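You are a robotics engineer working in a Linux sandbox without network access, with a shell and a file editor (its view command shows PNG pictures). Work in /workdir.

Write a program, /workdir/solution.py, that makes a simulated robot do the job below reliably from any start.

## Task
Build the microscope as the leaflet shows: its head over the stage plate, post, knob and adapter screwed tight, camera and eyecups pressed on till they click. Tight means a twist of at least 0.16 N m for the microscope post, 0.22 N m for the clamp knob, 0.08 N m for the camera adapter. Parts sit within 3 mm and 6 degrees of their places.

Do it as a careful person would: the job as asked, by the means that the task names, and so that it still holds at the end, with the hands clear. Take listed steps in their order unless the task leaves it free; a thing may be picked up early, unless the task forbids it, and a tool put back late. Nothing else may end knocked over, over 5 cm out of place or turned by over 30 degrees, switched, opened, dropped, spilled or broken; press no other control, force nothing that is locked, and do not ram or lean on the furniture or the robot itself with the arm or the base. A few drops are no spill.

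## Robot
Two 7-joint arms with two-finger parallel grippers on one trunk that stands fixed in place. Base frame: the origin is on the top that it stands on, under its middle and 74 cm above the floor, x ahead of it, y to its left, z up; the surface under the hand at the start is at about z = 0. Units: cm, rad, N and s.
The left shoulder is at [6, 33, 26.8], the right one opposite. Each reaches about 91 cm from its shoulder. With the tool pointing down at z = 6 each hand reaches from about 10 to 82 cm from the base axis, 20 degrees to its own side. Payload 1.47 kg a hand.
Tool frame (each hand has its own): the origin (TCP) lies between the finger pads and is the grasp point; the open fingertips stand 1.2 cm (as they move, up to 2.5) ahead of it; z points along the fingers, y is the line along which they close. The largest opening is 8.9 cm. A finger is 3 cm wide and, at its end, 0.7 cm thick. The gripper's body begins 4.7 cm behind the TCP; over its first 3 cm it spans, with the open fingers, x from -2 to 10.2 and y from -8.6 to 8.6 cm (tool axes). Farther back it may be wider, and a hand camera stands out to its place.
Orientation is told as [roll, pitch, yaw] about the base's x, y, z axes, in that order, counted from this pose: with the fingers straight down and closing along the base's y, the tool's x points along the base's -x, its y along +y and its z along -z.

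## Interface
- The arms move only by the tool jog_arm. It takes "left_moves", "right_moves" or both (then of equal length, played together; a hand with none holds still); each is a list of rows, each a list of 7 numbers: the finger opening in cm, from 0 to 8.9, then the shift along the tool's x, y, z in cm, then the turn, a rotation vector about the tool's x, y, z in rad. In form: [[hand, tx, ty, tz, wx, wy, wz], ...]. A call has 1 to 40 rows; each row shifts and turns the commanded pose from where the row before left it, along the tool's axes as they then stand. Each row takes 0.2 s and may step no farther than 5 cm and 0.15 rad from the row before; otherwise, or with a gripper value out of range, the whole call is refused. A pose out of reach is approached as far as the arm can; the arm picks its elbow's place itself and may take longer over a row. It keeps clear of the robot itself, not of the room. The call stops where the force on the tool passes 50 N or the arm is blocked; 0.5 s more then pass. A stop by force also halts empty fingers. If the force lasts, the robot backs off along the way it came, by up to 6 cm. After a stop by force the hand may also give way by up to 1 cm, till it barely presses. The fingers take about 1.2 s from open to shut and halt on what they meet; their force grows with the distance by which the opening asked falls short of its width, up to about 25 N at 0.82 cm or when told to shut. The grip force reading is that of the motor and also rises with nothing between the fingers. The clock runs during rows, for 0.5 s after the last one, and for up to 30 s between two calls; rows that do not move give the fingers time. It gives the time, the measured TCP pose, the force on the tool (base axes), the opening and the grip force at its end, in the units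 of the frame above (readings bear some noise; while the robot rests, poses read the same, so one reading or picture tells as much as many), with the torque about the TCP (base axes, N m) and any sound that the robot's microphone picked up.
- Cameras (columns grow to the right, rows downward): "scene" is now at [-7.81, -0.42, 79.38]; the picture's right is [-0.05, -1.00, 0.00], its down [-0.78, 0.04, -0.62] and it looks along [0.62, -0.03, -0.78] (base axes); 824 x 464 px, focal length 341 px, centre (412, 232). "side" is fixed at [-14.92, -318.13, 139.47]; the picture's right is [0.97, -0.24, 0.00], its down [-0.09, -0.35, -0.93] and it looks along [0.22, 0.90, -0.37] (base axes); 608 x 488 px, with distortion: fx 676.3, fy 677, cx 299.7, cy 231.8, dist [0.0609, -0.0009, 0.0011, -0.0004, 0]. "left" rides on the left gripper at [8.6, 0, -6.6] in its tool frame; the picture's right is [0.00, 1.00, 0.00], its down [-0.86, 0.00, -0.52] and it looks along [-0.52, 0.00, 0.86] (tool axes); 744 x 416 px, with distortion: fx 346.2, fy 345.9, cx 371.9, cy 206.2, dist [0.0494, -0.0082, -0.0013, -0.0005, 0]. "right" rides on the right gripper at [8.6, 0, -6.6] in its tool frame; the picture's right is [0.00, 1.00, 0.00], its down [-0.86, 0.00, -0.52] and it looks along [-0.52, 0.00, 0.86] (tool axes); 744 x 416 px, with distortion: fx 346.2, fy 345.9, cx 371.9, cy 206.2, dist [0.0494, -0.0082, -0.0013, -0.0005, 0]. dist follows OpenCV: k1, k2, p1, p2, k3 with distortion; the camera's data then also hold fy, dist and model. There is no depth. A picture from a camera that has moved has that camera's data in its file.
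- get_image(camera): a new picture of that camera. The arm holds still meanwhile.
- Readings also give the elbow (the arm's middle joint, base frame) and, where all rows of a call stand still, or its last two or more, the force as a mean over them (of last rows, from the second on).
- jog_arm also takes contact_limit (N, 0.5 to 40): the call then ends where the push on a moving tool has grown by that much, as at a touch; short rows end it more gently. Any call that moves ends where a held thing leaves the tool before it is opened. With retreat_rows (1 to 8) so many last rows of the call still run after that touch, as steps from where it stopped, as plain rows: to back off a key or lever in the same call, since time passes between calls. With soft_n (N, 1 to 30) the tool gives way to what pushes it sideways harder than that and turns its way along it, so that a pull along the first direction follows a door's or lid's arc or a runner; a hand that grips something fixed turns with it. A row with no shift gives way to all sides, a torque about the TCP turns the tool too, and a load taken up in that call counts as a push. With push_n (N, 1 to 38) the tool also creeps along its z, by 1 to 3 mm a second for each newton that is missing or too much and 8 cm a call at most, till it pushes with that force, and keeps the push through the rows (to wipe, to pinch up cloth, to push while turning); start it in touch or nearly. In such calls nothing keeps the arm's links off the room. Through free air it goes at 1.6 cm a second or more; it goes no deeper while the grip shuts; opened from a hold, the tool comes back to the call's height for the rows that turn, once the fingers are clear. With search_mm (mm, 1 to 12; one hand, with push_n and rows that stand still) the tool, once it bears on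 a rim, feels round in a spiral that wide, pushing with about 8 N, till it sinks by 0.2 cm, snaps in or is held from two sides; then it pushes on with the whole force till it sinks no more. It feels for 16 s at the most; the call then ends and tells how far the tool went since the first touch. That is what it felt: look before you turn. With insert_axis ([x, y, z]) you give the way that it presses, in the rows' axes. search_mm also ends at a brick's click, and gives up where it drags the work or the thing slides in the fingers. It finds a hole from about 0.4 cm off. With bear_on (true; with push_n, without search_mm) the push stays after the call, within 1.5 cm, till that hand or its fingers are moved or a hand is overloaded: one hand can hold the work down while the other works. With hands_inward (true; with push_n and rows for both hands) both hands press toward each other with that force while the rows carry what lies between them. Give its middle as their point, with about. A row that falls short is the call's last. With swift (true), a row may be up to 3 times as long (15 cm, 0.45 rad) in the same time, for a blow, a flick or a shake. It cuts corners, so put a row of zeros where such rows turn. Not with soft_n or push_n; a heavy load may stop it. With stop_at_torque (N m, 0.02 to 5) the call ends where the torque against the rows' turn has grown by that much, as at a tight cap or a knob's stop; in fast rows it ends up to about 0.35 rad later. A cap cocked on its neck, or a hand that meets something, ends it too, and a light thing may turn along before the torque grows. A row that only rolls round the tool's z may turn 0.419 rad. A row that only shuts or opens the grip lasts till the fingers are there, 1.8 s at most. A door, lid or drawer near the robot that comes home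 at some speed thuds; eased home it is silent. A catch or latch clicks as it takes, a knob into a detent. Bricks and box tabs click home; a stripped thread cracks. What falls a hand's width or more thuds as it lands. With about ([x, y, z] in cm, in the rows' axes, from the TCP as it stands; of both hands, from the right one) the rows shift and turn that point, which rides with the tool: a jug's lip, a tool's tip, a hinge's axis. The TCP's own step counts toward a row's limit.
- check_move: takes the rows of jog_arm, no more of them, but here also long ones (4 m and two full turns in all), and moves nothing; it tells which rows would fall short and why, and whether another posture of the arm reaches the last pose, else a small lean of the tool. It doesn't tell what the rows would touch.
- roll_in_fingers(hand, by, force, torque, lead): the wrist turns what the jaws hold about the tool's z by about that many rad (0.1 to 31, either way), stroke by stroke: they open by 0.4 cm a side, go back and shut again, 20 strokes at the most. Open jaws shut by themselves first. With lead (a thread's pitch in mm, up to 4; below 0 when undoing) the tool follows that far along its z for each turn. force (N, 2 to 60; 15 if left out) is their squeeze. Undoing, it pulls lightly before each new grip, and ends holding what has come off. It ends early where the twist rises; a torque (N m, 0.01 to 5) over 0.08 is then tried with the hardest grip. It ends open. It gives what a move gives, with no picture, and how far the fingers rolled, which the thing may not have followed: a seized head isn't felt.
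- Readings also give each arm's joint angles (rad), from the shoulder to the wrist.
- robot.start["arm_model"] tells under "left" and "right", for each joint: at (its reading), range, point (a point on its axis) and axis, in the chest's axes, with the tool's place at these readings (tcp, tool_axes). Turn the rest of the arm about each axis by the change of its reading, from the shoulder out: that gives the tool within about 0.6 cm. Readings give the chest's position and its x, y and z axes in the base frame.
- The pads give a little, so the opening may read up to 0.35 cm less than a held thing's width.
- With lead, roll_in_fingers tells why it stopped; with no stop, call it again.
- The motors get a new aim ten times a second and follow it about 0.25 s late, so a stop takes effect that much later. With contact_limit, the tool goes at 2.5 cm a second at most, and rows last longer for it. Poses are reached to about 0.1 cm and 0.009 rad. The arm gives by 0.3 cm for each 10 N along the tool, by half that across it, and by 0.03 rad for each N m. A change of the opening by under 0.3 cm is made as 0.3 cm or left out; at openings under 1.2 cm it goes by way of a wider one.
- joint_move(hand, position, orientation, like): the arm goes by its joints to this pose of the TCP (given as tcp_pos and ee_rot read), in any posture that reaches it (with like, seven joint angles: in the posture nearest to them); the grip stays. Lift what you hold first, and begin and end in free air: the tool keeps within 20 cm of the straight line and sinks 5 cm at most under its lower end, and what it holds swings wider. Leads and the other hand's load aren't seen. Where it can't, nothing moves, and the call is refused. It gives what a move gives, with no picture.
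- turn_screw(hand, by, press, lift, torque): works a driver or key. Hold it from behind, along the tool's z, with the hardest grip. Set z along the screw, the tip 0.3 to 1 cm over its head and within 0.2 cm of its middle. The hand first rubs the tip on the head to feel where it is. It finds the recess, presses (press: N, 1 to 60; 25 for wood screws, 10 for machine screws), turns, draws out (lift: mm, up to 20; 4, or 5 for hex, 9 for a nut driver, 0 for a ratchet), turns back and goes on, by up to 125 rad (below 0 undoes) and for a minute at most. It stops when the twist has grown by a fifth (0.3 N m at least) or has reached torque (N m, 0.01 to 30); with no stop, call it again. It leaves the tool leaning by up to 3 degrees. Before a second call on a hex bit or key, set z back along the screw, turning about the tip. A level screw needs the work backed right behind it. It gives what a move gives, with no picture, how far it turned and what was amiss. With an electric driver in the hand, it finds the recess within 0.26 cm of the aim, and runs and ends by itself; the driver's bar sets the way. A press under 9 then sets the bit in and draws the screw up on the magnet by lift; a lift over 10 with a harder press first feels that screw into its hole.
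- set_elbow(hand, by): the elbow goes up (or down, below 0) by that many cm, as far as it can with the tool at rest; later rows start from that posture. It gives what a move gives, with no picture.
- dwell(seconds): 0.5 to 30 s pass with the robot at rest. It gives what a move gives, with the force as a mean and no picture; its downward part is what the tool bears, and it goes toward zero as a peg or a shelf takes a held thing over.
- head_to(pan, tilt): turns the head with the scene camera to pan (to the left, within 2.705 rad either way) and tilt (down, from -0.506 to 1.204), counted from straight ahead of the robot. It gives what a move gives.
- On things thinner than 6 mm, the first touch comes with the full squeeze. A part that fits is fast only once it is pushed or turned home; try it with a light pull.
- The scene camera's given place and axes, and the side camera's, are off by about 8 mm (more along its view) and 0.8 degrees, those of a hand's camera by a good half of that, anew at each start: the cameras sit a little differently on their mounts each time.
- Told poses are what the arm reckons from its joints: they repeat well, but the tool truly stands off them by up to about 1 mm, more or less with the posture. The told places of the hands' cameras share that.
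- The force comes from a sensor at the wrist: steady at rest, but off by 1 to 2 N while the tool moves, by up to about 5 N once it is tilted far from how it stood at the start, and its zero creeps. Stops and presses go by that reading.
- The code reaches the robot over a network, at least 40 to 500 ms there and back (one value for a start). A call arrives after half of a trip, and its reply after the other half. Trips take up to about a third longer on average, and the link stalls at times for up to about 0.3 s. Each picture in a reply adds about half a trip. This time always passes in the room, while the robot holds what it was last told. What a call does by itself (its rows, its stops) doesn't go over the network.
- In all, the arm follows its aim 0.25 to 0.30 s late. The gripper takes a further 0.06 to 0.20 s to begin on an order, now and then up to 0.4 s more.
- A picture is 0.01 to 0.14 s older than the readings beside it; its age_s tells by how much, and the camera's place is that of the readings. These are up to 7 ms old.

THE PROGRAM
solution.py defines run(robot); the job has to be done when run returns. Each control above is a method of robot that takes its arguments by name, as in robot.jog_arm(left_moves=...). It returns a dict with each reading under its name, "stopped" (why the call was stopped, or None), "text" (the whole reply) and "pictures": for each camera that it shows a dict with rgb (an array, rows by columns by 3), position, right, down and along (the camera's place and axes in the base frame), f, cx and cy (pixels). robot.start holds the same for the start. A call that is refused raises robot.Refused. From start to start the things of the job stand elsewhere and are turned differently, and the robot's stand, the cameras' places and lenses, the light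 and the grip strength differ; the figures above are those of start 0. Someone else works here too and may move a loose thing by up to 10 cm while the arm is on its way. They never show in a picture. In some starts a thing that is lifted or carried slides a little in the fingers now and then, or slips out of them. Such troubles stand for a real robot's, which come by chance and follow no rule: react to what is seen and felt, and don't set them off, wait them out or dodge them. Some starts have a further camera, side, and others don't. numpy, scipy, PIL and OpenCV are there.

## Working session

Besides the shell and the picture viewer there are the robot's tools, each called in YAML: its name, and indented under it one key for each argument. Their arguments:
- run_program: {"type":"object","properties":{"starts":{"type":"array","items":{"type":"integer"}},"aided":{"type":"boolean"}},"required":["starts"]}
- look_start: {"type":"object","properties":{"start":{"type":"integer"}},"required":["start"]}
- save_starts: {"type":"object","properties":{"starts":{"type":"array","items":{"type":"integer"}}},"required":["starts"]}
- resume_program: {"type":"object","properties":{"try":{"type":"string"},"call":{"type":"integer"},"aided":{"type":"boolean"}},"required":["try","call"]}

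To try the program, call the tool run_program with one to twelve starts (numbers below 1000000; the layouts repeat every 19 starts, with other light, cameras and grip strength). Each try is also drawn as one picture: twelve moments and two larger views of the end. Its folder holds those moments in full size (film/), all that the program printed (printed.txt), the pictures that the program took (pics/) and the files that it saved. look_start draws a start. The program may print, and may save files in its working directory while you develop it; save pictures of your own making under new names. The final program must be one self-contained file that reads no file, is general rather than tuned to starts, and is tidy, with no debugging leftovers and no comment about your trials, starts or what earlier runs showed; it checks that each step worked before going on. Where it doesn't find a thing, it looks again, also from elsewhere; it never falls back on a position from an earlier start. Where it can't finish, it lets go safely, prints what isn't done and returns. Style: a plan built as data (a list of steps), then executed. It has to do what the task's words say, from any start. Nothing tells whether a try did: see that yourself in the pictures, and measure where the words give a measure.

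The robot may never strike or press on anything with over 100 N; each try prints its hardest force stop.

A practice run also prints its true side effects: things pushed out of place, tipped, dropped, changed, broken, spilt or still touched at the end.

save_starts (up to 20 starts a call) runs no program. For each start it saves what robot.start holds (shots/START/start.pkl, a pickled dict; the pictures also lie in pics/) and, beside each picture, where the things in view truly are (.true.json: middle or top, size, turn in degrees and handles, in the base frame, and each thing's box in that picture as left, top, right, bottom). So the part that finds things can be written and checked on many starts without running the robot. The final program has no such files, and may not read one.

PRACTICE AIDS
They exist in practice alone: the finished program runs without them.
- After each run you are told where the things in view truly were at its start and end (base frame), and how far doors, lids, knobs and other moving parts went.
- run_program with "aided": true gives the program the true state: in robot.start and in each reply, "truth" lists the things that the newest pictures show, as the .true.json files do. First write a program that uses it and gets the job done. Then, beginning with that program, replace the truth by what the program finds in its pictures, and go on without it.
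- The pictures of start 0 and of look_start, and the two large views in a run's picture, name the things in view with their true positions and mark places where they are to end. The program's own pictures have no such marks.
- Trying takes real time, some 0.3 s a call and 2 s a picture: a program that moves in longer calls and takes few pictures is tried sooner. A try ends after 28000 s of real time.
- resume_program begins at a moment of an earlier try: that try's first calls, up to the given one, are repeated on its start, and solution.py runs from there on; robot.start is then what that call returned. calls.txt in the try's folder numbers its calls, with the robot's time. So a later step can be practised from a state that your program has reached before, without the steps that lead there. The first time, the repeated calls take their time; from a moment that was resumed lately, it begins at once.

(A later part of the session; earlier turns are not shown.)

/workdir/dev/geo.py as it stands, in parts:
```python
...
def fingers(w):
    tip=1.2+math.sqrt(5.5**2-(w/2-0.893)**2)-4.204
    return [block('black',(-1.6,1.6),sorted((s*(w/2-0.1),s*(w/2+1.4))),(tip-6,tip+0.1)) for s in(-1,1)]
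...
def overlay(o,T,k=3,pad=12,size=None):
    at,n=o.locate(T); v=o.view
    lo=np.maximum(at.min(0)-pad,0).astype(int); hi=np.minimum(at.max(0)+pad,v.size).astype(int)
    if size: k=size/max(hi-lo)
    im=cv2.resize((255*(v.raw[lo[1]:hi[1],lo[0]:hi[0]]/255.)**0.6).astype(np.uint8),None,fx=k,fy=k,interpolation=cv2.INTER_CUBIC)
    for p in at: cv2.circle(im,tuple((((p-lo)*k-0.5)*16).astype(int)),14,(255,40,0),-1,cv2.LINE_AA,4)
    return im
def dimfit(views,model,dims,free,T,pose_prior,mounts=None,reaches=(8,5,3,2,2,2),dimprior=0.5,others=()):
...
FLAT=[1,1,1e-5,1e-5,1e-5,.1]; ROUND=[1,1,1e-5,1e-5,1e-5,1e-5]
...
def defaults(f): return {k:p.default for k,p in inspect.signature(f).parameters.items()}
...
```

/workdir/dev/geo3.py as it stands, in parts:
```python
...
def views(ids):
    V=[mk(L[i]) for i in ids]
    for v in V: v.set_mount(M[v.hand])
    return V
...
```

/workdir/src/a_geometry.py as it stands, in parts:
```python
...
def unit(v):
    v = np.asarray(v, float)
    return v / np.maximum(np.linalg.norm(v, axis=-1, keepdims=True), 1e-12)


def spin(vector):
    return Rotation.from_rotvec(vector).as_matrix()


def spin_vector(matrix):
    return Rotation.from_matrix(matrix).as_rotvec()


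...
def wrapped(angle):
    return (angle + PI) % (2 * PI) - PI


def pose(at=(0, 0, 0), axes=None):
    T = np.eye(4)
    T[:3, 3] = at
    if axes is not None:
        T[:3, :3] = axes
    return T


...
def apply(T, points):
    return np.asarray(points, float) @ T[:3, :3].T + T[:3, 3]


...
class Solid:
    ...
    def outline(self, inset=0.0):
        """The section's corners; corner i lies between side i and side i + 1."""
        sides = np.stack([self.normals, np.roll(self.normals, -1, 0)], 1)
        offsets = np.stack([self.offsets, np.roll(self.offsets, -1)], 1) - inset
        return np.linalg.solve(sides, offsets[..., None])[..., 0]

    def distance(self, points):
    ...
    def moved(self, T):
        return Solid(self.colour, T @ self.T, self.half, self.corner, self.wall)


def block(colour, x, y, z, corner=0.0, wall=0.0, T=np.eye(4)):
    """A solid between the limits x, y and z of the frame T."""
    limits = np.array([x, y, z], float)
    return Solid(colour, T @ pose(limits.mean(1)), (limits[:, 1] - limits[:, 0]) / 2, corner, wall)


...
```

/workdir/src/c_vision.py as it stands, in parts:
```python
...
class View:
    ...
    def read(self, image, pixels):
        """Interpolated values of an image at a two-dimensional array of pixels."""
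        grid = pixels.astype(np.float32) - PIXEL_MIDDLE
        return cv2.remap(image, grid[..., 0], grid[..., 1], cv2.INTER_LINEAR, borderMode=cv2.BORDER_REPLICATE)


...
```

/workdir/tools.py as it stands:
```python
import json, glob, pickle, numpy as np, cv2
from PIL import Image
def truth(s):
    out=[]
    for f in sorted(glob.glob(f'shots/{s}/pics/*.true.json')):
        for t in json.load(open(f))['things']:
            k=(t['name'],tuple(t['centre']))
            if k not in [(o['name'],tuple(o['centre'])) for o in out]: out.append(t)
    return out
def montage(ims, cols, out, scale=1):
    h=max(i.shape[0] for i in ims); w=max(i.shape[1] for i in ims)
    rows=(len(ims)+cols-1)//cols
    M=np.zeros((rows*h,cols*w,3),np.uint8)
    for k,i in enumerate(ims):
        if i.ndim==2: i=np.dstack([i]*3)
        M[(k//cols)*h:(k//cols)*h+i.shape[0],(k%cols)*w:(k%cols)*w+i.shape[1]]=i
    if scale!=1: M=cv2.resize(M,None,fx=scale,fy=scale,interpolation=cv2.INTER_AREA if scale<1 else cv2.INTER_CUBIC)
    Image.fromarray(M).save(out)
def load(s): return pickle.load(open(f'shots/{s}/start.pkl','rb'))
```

View /workdir/pics/m2.png

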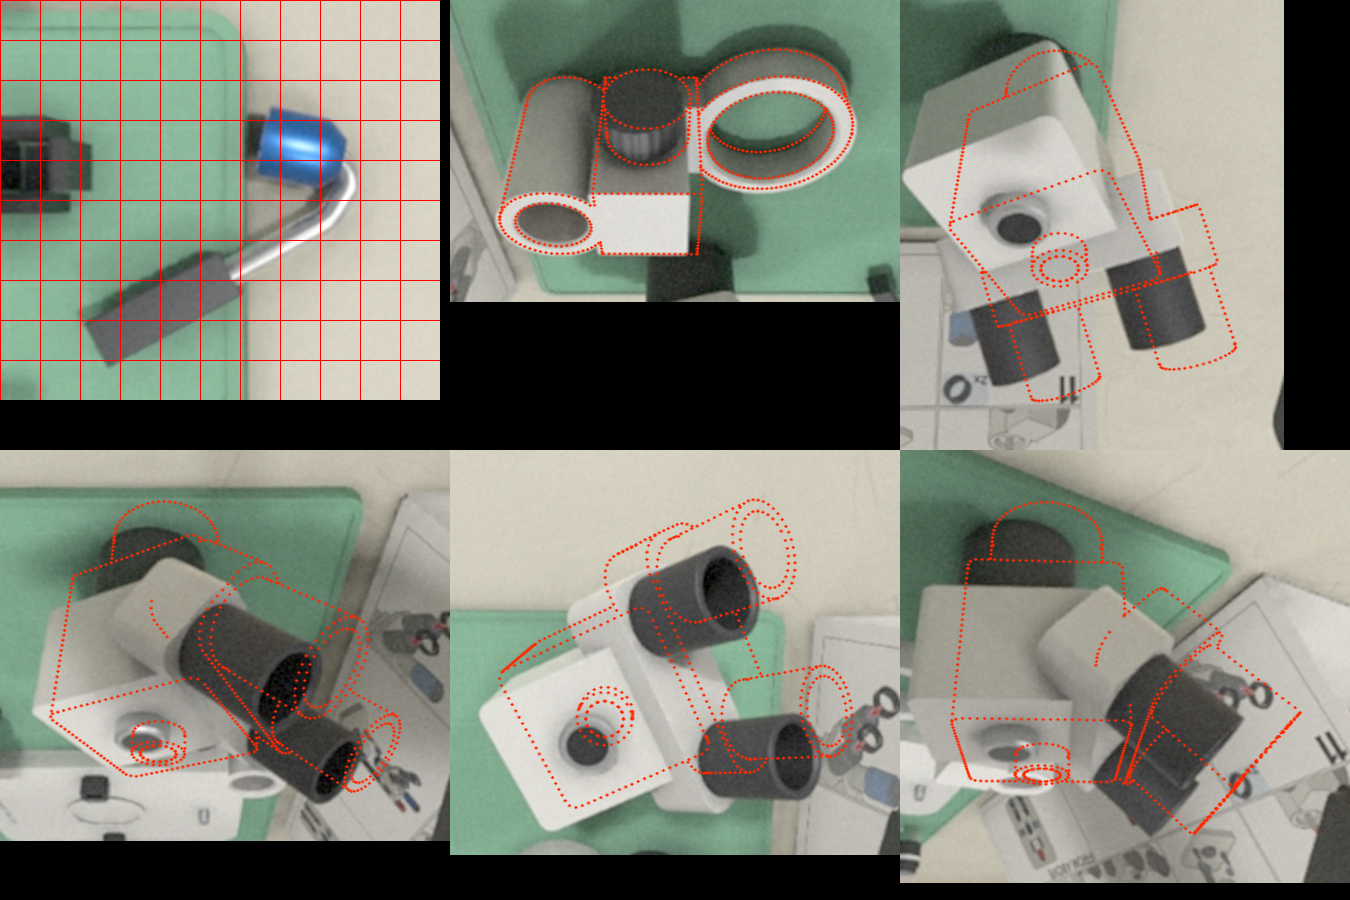

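```bash
cd /workdir; cat > dev/geo4.py <<'EOF'
import sys; sys.path.insert(0,'dev')
from geo3 import *
def lamp(a=0.6,hf=3.6,r=0.27,z1=6.3,x2=0.7,z2=7.3,x3=1.5,z3=7.3,xb=1.65,zb=7.05,xe=2.7,ze=5.55,R=0.88):
    return [block('black',(-a,a),(-a,a),(0,hf)),rod('metal',hf,z1,r),rod('metal',z1,(x2,0,z2),r),rod('metal',(x2,0,z2),(x3,0,z3),r),rod('blue',(xb,0,zb),(xe,0,ze),R)]
def head(rn=2.4,hn=3.5,a=3.0,w=3.0,c=0.4,h=10.,rp=0.95,hp=10.9,rl=0.7,bx=3.6,bz=7.5,bw=4.8,bt=1.8,bl=1.4,bc=1.2,ty=3.0,tr=1.6,tb=1.2,tl=4.6,ang=0.785):
    F=pose((bx,0,bz),spin(Y*ang))
    return [rod('black',0,hn,rn),block('white',(-a,a),(-w,w),(hn,h),c),rod('metal',h,hp,rp),rod('black',hp,hp+0.01,rl),block('white',(-bt,bt),(-bw,bw),(-bl,bl),bc,T=F)]+[rod('black',apply(F,(0,s*ty,bl)),apply(F,(0,s*ty,tl)),tr,tb) for s in(-1,1)]
def go(name,ids,model,T,prior,fixed=(),show=2,reach=(12,8,5,3)):
    print('==',name); V=views(ids); d=defaults(model)
    with contextlib.redirect_stdout(io.StringIO()): T,_,O=dimfit(V,model,d,[],T,prior,None,reach)
    T,d,O=dimfit(V,model,d,[k for k in d if k not in fixed],T,prior,None,(8,8,6,5,4,3,2,2,2),dimprior=0.2)
    print(T)
    return [overlay(o,T,size=400) for o in O[:show]]
I=go('head',[8,9,10,11,7,12,5,6],head,pose([46.75,-35.8,0.7],spin(Z*np.radians(-155))),FLAT,show=4)
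I+=go('arm',[5,6,0,1,3,7],arm,pose([40.9,-23.5,0.7]),FLAT,fixed=('z0',))
z=unit([0.44,-0.89,-0.12]); x=unit([0.89,0.44,0]); x=unit(x-z*(x@z)); 
I+=go('lamp',[13,14,15,7],lamp,pose([57.35,-36.4,1.6],np.c_[x,np.cross(z,x),z]),[1,1,1,.1,.1,.2])
montage(I,4,'pics/m2.png')
EOF
python3 dev/geo4.py
```

```text
== head
rms [0.356 0.446 0.369 0.396 0.39  0.493 0.473 0.518] support [0.455 0.454 0.446 0.525 0.447 0.354 0.285 0.241]
T [ 46.366 -35.997   0.7  ] yaw -155.1 tilt 0.0
{'rn': '2.515~0.01', 'hn': '3.930~0.01', 'a': '3.375~0.01', 'w': '2.849~0.01', 'c': '0.326~0.03', 'h': '9.580~0.01', 'rp': '0.749~0.01', 'hp': '10.671~0.02', 'rl': '0.412~0.02', 'bx': '3.376~0.01', 'bz': '7.356~0.01', 'bw': '4.815~0.01', 'bt': '1.802~0.01', 'bl': '1.507~0.01', 'bc': '0.784~0.04', 'ty': '3.108~0.00', 'tr': '1.525~0.00', 'tb': '1.181~0.01', 'tl': '4.872~0.01', 'ang': '0.782~0.00'}
[[ -0.907   0.422  -0.     46.366]
 [ -0.422  -0.907  -0.    -35.997]
 [ -0.     -0.      1.      0.7  ]
 [  0.      0.      0.      1.   ]]
== arm
rms [0.39  0.484 0.581 0.591 0.665 0.494] support [0.413 0.484 0.199 0.35  0.217 0.451]
T [ 40.803 -23.536   0.7  ] yaw 0.3 tilt 0.0
{'ro': '1.968~0.01', 'ri': '1.396~0.02', 'h': '6.007~0.01', 'x0': '1.561~0.03', 'x1': '4.984~0.02', 'w': '1.900~0.01', 'z1': '6.026~0.02', 'kx': '3.231~0.02', 'kz': '3.281~0.03', 'kr': '1.610~0.01', 'ky': '3.617~0.01', 'cx': '8.460~0.01', 'R': '3.388~0.01', 'B': '2.687~0.01', 'hr': '1.810~0.01'}
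[[  1.     -0.006  -0.     40.803]
 [  0.006   1.      0.    -23.536]
 [  0.     -0.      1.      0.7  ]
 [  0.      0.      0.      1.   ]]
== lamp
rms [0.489 0.438 0.408] support [0.438 0.486 0.395]
T [ 57.66  -36.844   1.797] yaw 28.5 tilt 96.1
{'a': '0.583~0.01', 'hf': '3.376~0.02', 'r': '0.252~0.01', 'z1': '6.024~0.03', 'x2': '0.561~0.03', 'z2': '7.023~0.03', 'x3': '1.028~0.04', 'z3': '7.463~0.03', 'xb': '1.435~0.02', 'zb': '6.868~0.02', 'xe': '2.446~0.01', 'ze': '5.631~0.02', 'R': '0.835~0.01'}
[[  0.879   0.025   0.477  57.66 ]
 [  0.476  -0.107  -0.873 -36.844]
 [  0.029   0.994  -0.107   1.797]
 [  0.      0.      0.      1.   ]]
```

View /workdir/pics/m2.png

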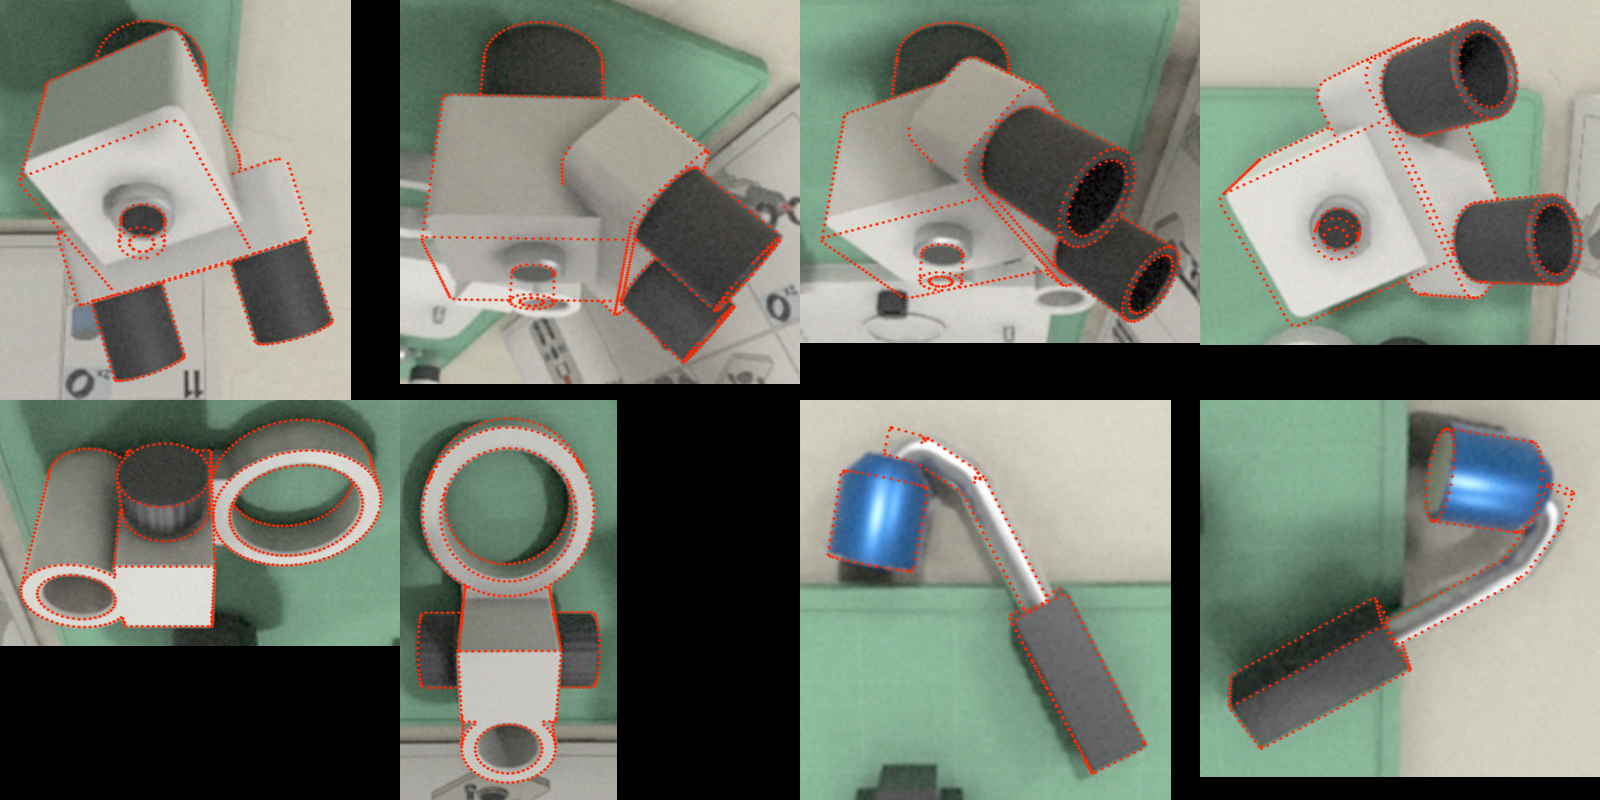

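```bash
cd /workdir; python3 - <<'EOF'
s=open('dev/geo4.py').read()
s=s.replace("rn=2.4,hn=3.5,a=3.0,w=3.0,c=0.4,h=10.,rp=0.95,hp=10.9,rl=0.7,bx=3.6,bz=7.5,bw=4.8,bt=1.8,bl=1.4,bc=1.2,ty=3.0,tr=1.6,tb=1.2,tl=4.6","rn=2.5,hn=3.93,a=3.35,w=2.85,c=0.33,h=8.8,rp=0.95,hp=9.6,rl=0.7,bx=3.38,bz=7.36,bw=4.8,bt=1.8,bl=1.5,bc=.8,ty=3.1,tr=1.53,tb=1.18,tl=4.87")
s=s.replace("46.75,-35.8","46.37,-36").replace("(8,8,6,5,4,3,2,2,2)","(6,5,4,3,2,2,2)")
s=s[:s.index("I+=go('arm'")]+"montage(I,4,'pics/m2.png')\n"
open('dev/geo5.py','w').write(s)
EOF
python3 dev/geo5.py
```

```text
== head
rms [0.284 0.412 0.352 0.351 0.351 0.37  0.444 0.626] support [0.645 0.54  0.554 0.71  0.526 0.527 0.386 0.334]
T [ 46.363 -35.997   0.7  ] yaw -155.0 tilt 0.0
{'rn': '2.514~0.01', 'hn': '3.993~0.01', 'a': '3.411~0.01', 'w': '2.911~0.01', 'c': '0.506~0.02', 'h': '8.819~0.01', 'rp': '0.776~0.01', 'hp': '9.625~0.01', 'rl': '0.780~0.00', 'bx': '3.373~0.01', 'bz': '7.359~0.01', 'bw': '4.814~0.01', 'bt': '1.802~0.01', 'bl': '1.509~0.01', 'bc': '0.779~0.04', 'ty': '3.108~0.00', 'tr': '1.525~0.00', 'tb': '1.181~0.01', 'tl': '4.870~0.01', 'ang': '0.783~0.00'}
[[ -0.907   0.422  -0.     46.363]
 [ -0.422  -0.907  -0.    -35.997]
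 [ -0.     -0.      1.      0.7  ]
 [  0.      0.      0.      1.   ]]
```

View /workdir/pics/m2.png

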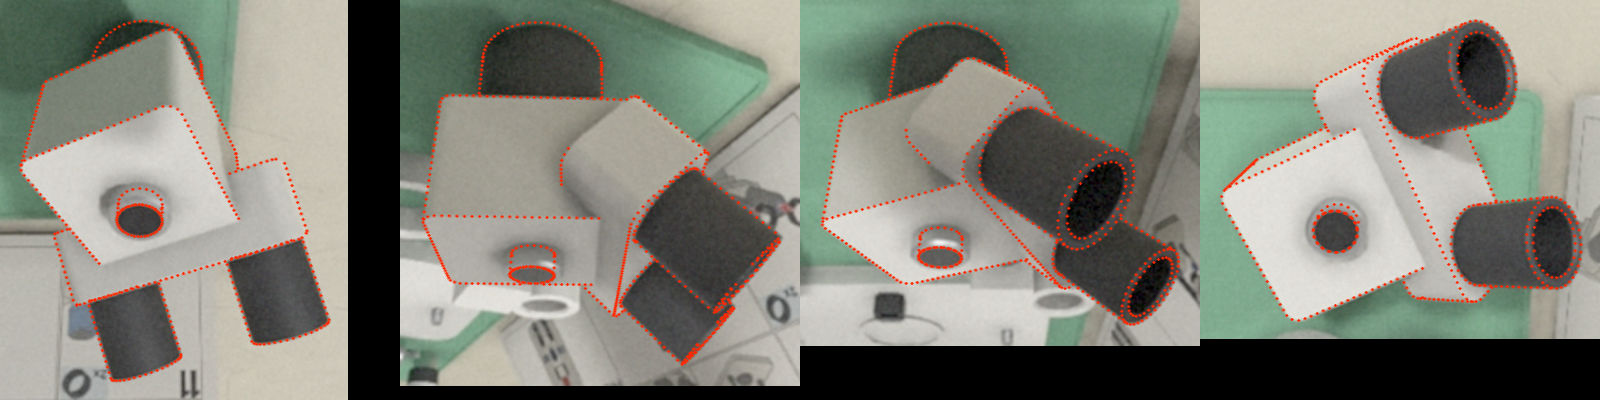

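```bash
cd /workdir; cat > src/b_parts.py <<'EOF'

# ---------------------------------------------------------------- the kit

MAT_TOP, MAT_HALF = 0.7, np.array([14.5, 32.0])
BASE_TOP, STUD_X, STAGE_X, SOCKET_Y = 1.6, -7.8, 0.6, 6.4
BRIDGE = pose((3.37, 0, 7.36), spin(Y * PI / 4))
TUBE_Y, TUBE_END = 3.1, 4.87
HOLDERS = ((10.5, -22.5), (10.5, -27.0))
EASEL_FACE = pose((9.6, 0, 0), spin(-Y * 0.47))


def socket(x, y, z):
    return [block('black', (x - a, x + a), (y - b, y + b), (z, z + 1.4)) for a, b in ((0.75, 1.02), (1.02, 0.75))]


# Each model stands on its own z = 0, the way up that it has in the finished microscope.
MODELS = {
    'mat': [block('green', (-14.5, 14.5), (-32, 32), (0, MAT_TOP), 1.0),
            *(s for x, y in HOLDERS for s in socket(x, y, MAT_TOP)),
            *(block('black', (x - 0.45, x + 0.45), (11.4, 14.9), (MAT_TOP, 1.5)) for x in (-6.3, 5.3))],
    'leaflet': [block('white', (-0.2, 0), (-21, 21), (0, 29.7), T=EASEL_FACE)],
    'base': [block('white', (-11, 11), (-8.5, 8.5), (0, BASE_TOP), 2.25),
             rod('metal', (STUD_X, 0, BASE_TOP), (STUD_X, 0, BASE_TOP + 1.15), 0.45),
             *socket(STAGE_X, SOCKET_Y, BASE_TOP), *socket(STAGE_X, -SOCKET_Y, BASE_TOP)],
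    'stage plate': [rod('black', 0, 0.8, 2.9)],
    'lamp': [block('black', (-0.585, 0.585), (-0.585, 0.585), (0, 3.4)), rod('metal', 3.4, 6.05, 0.25),
             rod('metal', 6.05, (0.55, 0, 7.1), 0.25), rod('metal', (0.55, 0, 7.1), (1.1, 0, 7.3), 0.25),
             rod('blue', (1.44, 0, 6.89), (2.45, 0, 5.65), 0.84)],
    'post': [rod('metal', 0, 16.65, 1.245), rod('metal', 16.65, 18.05, 0.35)],
    'sleeve': [rod('black', 0, 11.0, 1.67, 1.33)],
    'focus arm': [rod('white', 0, 6.0, 1.97, 1.38), block('white', (1.56, 4.98), (-1.9, 1.9), (0, 6.0)),
                  *(rod('black', (3.25, s * 1.9, 3.3), (3.25, s * 3.63, 3.3), 1.6) for s in (-1, 1)),
                  rod('white', (8.42, 0, 0), (8.42, 0, 1.8), 3.39, 2.68)],
    'knob': [rod('red', 0, 1.82, 1.78)],
    'head': [rod('black', 0, 4.0, 2.51), block('white', (-3.4, 3.4), (-2.9, 2.9), (4.0, 8.8), 0.5),
             rod('metal', 8.8, 9.6, 1.08), rod('black', 9.6, 9.61, 0.78),
             block('white', (-1.8, 1.8), (-4.8, 4.8), (-1.5, 1.5), 0.8, T=BRIDGE),
             *(rod('black', *apply(BRIDGE, [(0, y, 1.5), (0, y, TUBE_END)]), 1.52, 1.18) for y in (-TUBE_Y, TUBE_Y))],
    'adapter': [rod('metal', 0, 2.9, 1.7), rod('metal', 2.9, 3.78, 0.92), rod('black', 3.78, 3.79, 0.69)],
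    'camera': [rod('blue', 0, 3.68, 1.97), rod('black', 3.68, 3.8, 1.49)],
    'eyepiece': [rod('metal', 0, 1.8, 1.1), rod('black', 1.8, 3.35, 1.54), rod('white', 3.35, 3.7, 1.54),
                 rod('black', 3.7, 4.37, 1.54), rod('black', 4.37, 4.99, 1.24), rod('blue', 4.99, 5.0, 1.0)],
    'eyecup': [rod('black', 0, 1.48, 1.72, 1.33)],
}
ROUND = {'stage plate', 'post', 'sleeve', 'knob', 'adapter', 'camera', 'eyepiece', 'eyecup'}


def hull_points(kind):
    """The corners of a model's solids."""
    return np.vstack([apply(s.T, np.c_[s.outline(), np.full(len(s.normals), z * s.half[2])])
                      for s in MODELS[kind] for z in (-1, 1)])


@dataclass(eq=False)
class Thing:
    """A thing on the bench with its pose, as last seen."""
    kind: str
    T: np.ndarray
    built: bool = False

    def solids(self):
        return [s.moved(self.T) for s in MODELS[self.kind]]

    def middle(self):
        points = hull_points(self.kind)
        return apply(self.T, (points.min(0) + points.max(0)) / 2)

EOF
cat > src/d_arms.py <<'EOF'

# ---------------------------------------------------------------- arms and hands

CAMERA_MOUNT = pose((8.6, 0, -6.6), np.array([[0, 1, 0], [-0.8556, 0, -0.5176], [-0.5176, 0, 0.8556]]).T)
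WIDE_OPEN = 8.9
ARM_ROOM = 1.0


class Trouble(Exception):
    """A move or a check did not come out as it should."""


class Dropped(Trouble):
    """The held part has left the fingers."""


def fingertip(opening):
    """How far the fingertips stand ahead of the TCP; they swing on links 5.5 cm long."""
    return math.sqrt(5.5 ** 2 - (opening / 2 - 0.893) ** 2) - 3.0


def finger_solids(opening):
    """What the fingers hide from their own camera, in the tool's frame."""
    tip, half = fingertip(opening), opening / 2
    return [block('black', (-1.55, 1.55), sorted((s * (half - 0.03), s * (half + thick))), (tip - back, tip - front))
            for s in (-1, 1) for thick, front, back in ((0.75, -0.05, 1.3), (1.35, 1.2, 3.6), (3.0, 3.6, 7.0))]


def gripper_balls(opening):
    """Rows of x, y, z and radius that fill the gripper, in the tool's frame."""
    tip, half = fingertip(opening), opening / 2
    balls = [(9.1, 0, -7.9, 2.0), (6.6, 0, -10.1, 0.8), (5, 0, -11.2, 0.8), (0, 0, -6.7, 2.1), (0, 0, -17, 4.0)]
    for s in (-1, 1):
        balls += [(x, s * (half + 0.33), tip - back, 0.33)
                  for x in np.linspace(-1.2, 1.2, 5) for back in (0.3, 0.9, 1.5, 2.2, 2.9, 3.5)]
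        balls += [(x, s * (half + 0.7), tip - back, 0.6) for x in (-0.8, 0, 0.8) for back in (1.8, 2.7, 3.6)]
        balls += [(x, s * (half + 1.1), tip - back, 0.9) for x in (-0.7, 0.7) for back in (4.4, 5.8)]
        balls += [(0, s * (half + out), tip - back, 1.0) for out, back in ((2.1, 5.4), (3.1, 6.3), (4.2, 7.1))]
        balls += [(x, s * y, -5.4, 0.85) for x in (-1.2, 1.2) for y in (0.7, 2.3, 4.0)]
        balls += [(0, s * 3, -6.8, 2.2), (0, s * 2.2, -10, 3.1), (0, s * 1.5, -13.5, 3.8), (0, s * 4.2, -16.8, 1.3),
                  (-4.3, s * 0.9, -9.7, 2.3)]
    return np.array(balls)


def model_balls(kind):
    """Small balls on a model's rims and along its solids."""
    balls = []
    for s in MODELS[kind]:
        radius = min(0.4, s.half.min())
        if radius > 0.1:
            ring = s.outline(radius)[::3 if s.corner else 1]
            for z in np.linspace(-1, 1, 2 + int(s.half[2])) * (s.half[2] - radius):
                balls.append(np.c_[apply(s.T, np.c_[ring, np.full(len(ring), z)]), np.full(len(ring), radius)])
    return np.vstack(balls)


def carried(balls, poses):
    """The balls' middles for each of the poses."""
    return np.einsum('nij,mj->nmi', poses[:, :3, :3], balls[:, :3]) + poses[:, None, :3, 3]


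def clearance(solids, points, radii, enough=4.0):
    """For each row of balls, the smallest gap to any solid, or `enough` if that is less."""
    gaps = np.full(points.shape[:2], enough)
    for solid in solids:
        reach = np.abs(solid.T[:3, :3]) @ solid.half + enough
        near = (np.abs(points - solid.T[:3, 3]) - radii[:, None] < reach).all(-1)
        if near.any():
            gaps[near] = np.minimum(gaps[near], solid.distance(points[near]) - np.broadcast_to(radii, near.shape)[near])
    return gaps.min(1)


class Arm:
    """The kinematics and the bulk of one arm."""

    def __init__(self, start, side):
        model = start['arm_model'][side]
        chest = pose(start['chest position'], np.array(start['chest axes']).T)
        self.at, self.limits = np.array(model['at']), np.array(model['range'])
        self.points, self.axes = apply(chest, model['point']), unit(np.array(model['axis']) @ chest[:3, :3].T)
        self.rest = chest @ pose(model['tcp'], np.array(model['tool_axes']).T)
        self.cross = np.array([np.cross(axis, np.eye(3)).T for axis in self.axes])
        P, A, down = self.points, self.axes, self.rest[:3, 2]
        upper, fore = unit(P[2] - P[1]), A[4] * np.sign(A[4] @ (P[4] - P[3]))
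        runs = [(0, P[1] - 22 * Z, P[1], 6.3), (1, P[1] - 8 * A[1], P[1] + 4 * A[1], 5.8),
                (1, P[1] - 7 * A[1], P[1] + 14 * upper, 5.5), (2, P[1] + 14 * upper, P[1] + 21 * upper, 5.3),
                (2, P[3] - 6 * A[3], P[3] + 6 * A[3], 5.5), (3, P[4] - 33 * fore - 5 * A[3], P[4] - 26 * fore, 5.5),
                (3, P[4] - 26 * fore, P[4] - 14 * fore, 4.8), (4, P[4] - 13 * fore, P[4] - 6 * fore - 5.5 * A[5], 4.4),
                (4, P[4] - 6 * A[5], P[4] + A[5], 4.4), (5, P[4], P[6] - 9.7 * down, 4.5),
                (5, P[6] - 11 * down, P[6] - 4 * down, 4.3)]
        balls = [(link, *(a + share * (b - a)), radius) for link, a, b, radius in runs for share in (0, 0.33, 0.67, 1)]
        self.links, self.balls = np.array(balls)[:, 0].astype(int), np.array(balls)[:, 1:]

    def frames(self, joints):
        """How each link has moved from its pose at the start, for each row of joint angles."""
        turn = (np.atleast_2d(joints) - self.at)[..., None, None]
        own = np.tile(np.eye(4), (len(turn), 7, 1, 1))
        own[..., :3, :3] += np.sin(turn) * self.cross + (1 - np.cos(turn)) * (self.cross @ self.cross)
        own[..., :3, 3] = self.points - np.einsum('nkij,kj->nki', own[..., :3, :3], self.points)
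        for k in range(1, 7):
            own[:, k] = own[:, k - 1] @ own[:, k]
        return own

    def tools(self, joints):
        return self.frames(joints)[:, 6] @ self.rest

    def bulk(self, joints):
        frames = self.frames(joints)[:, self.links]
        return np.einsum('nmij,mj->nmi', frames[..., :3, :3], self.balls[:, :3]) + frames[..., :3, 3]

    def solve(self, tools, seeds=None):
        """Joint angles with the elbow up for each tool pose, and whether they reach it."""
        if seeds is None:
            wrist = tools[:, :3, 3] - 22 * tools[:, :3, 2] - self.points[1]
            joints = np.tile([0, 0.3, 0, 1.6, 0, 1.2, 0], (len(tools), 1))
            joints[:, 0] = np.arctan2(wrist[:, 1], wrist[:, 0]) * np.sign(self.axes[0, 2])
            now = self.tools(joints)[:, :3, :3]
            twist = now.transpose(0, 2, 1) @ tools[:, :3, :3]
            roll = np.arctan2(twist[:, 1, 0] - twist[:, 0, 1], twist[:, 0, 0] + twist[:, 1, 1])
            joints[:, 6] = roll * np.sign(self.axes[6] @ self.rest[:3, 2])
        else:
            joints = np.array(np.broadcast_to(seeds, (len(tools), 7)))
        error, busy = np.zeros(len(tools)), np.arange(len(tools))
        for _ in range(30):
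            frames = self.frames(joints[busy])
            now = frames[:, 6] @ self.rest
            axes = np.einsum('nkij,kj->nki', frames[..., :3, :3], self.axes)
            points = np.einsum('nkij,kj->nki', frames[..., :3, :3], self.points) + frames[..., :3, 3]
            jacobian = np.concatenate([np.cross(axes, now[:, None, :3, 3] - points) / 20, axes], 2)
            jacobian[:, 2] = 0
            miss = np.c_[(tools[busy, :3, 3] - now[:, :3, 3]) / 20,
                         spin_vector(tools[busy, :3, :3] @ now[:, :3, :3].transpose(0, 2, 1))]
            normal = jacobian.transpose(0, 2, 1) @ jacobian + 1e-3 * np.eye(6)
            step = (jacobian @ np.linalg.solve(normal, miss[..., None]))[..., 0]
            joints[busy] += step / np.maximum(1, np.abs(step).max(1, keepdims=True) / 0.5)
            joints[busy, 3] = np.clip(joints[busy, 3], 0.2, 2.62)
            error[busy] = np.linalg.norm(miss, axis=1)
            busy = busy[error[busy] > 2e-4]
            if not len(busy):
                break
        if seeds is None:
            joints[:, [4, 6]] = wrapped(joints[:, [4, 6]])
        within = ((joints > self.limits[:, 0] + 0.08) & (joints < self.limits[:, 1] - 0.08)).all(1)
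        return joints, within & (error < 2e-3)
EOF
python3 - <<'EOF'
import sys; sys.path.insert(0,'.')
from tools import *
for f in ('a_geometry','b_parts','c_vision','d_arms'): exec(open(f'src/{f}.py').read())
np.set_printoptions(precision=2,suppress=True,linewidth=200)
st=load(0); a=Arm(st,'right')
for q4 in (0,0.2,0.35,0.5,1,2,2.6,3.1):
    fr=a.frames([0,0,0,q4,0,0,0]); w=apply(fr[0,4],a.points[4]); print(q4,w,np.linalg.norm(w-a.points[1]))
EOF
```

```text
0 [  3.49 -33.02  90.37] 63.604574379112634
0.2 [ 10.45 -33.02  91.22] 64.56675218536137
0.35 [ 15.7  -33.02  90.95] 64.86824353544135
0.5 [ 20.86 -33.02  89.89] 64.807498911735
1 [ 35.87 -33.03  81.14] 62.00887787745786
2 [ 45.6  -33.03  48.91] 45.36687881155794
2.6 [ 35.53 -33.02  30.76] 29.81139454802691
3.1 [ 20.4  -33.02  22.22] 15.132000097488207
```

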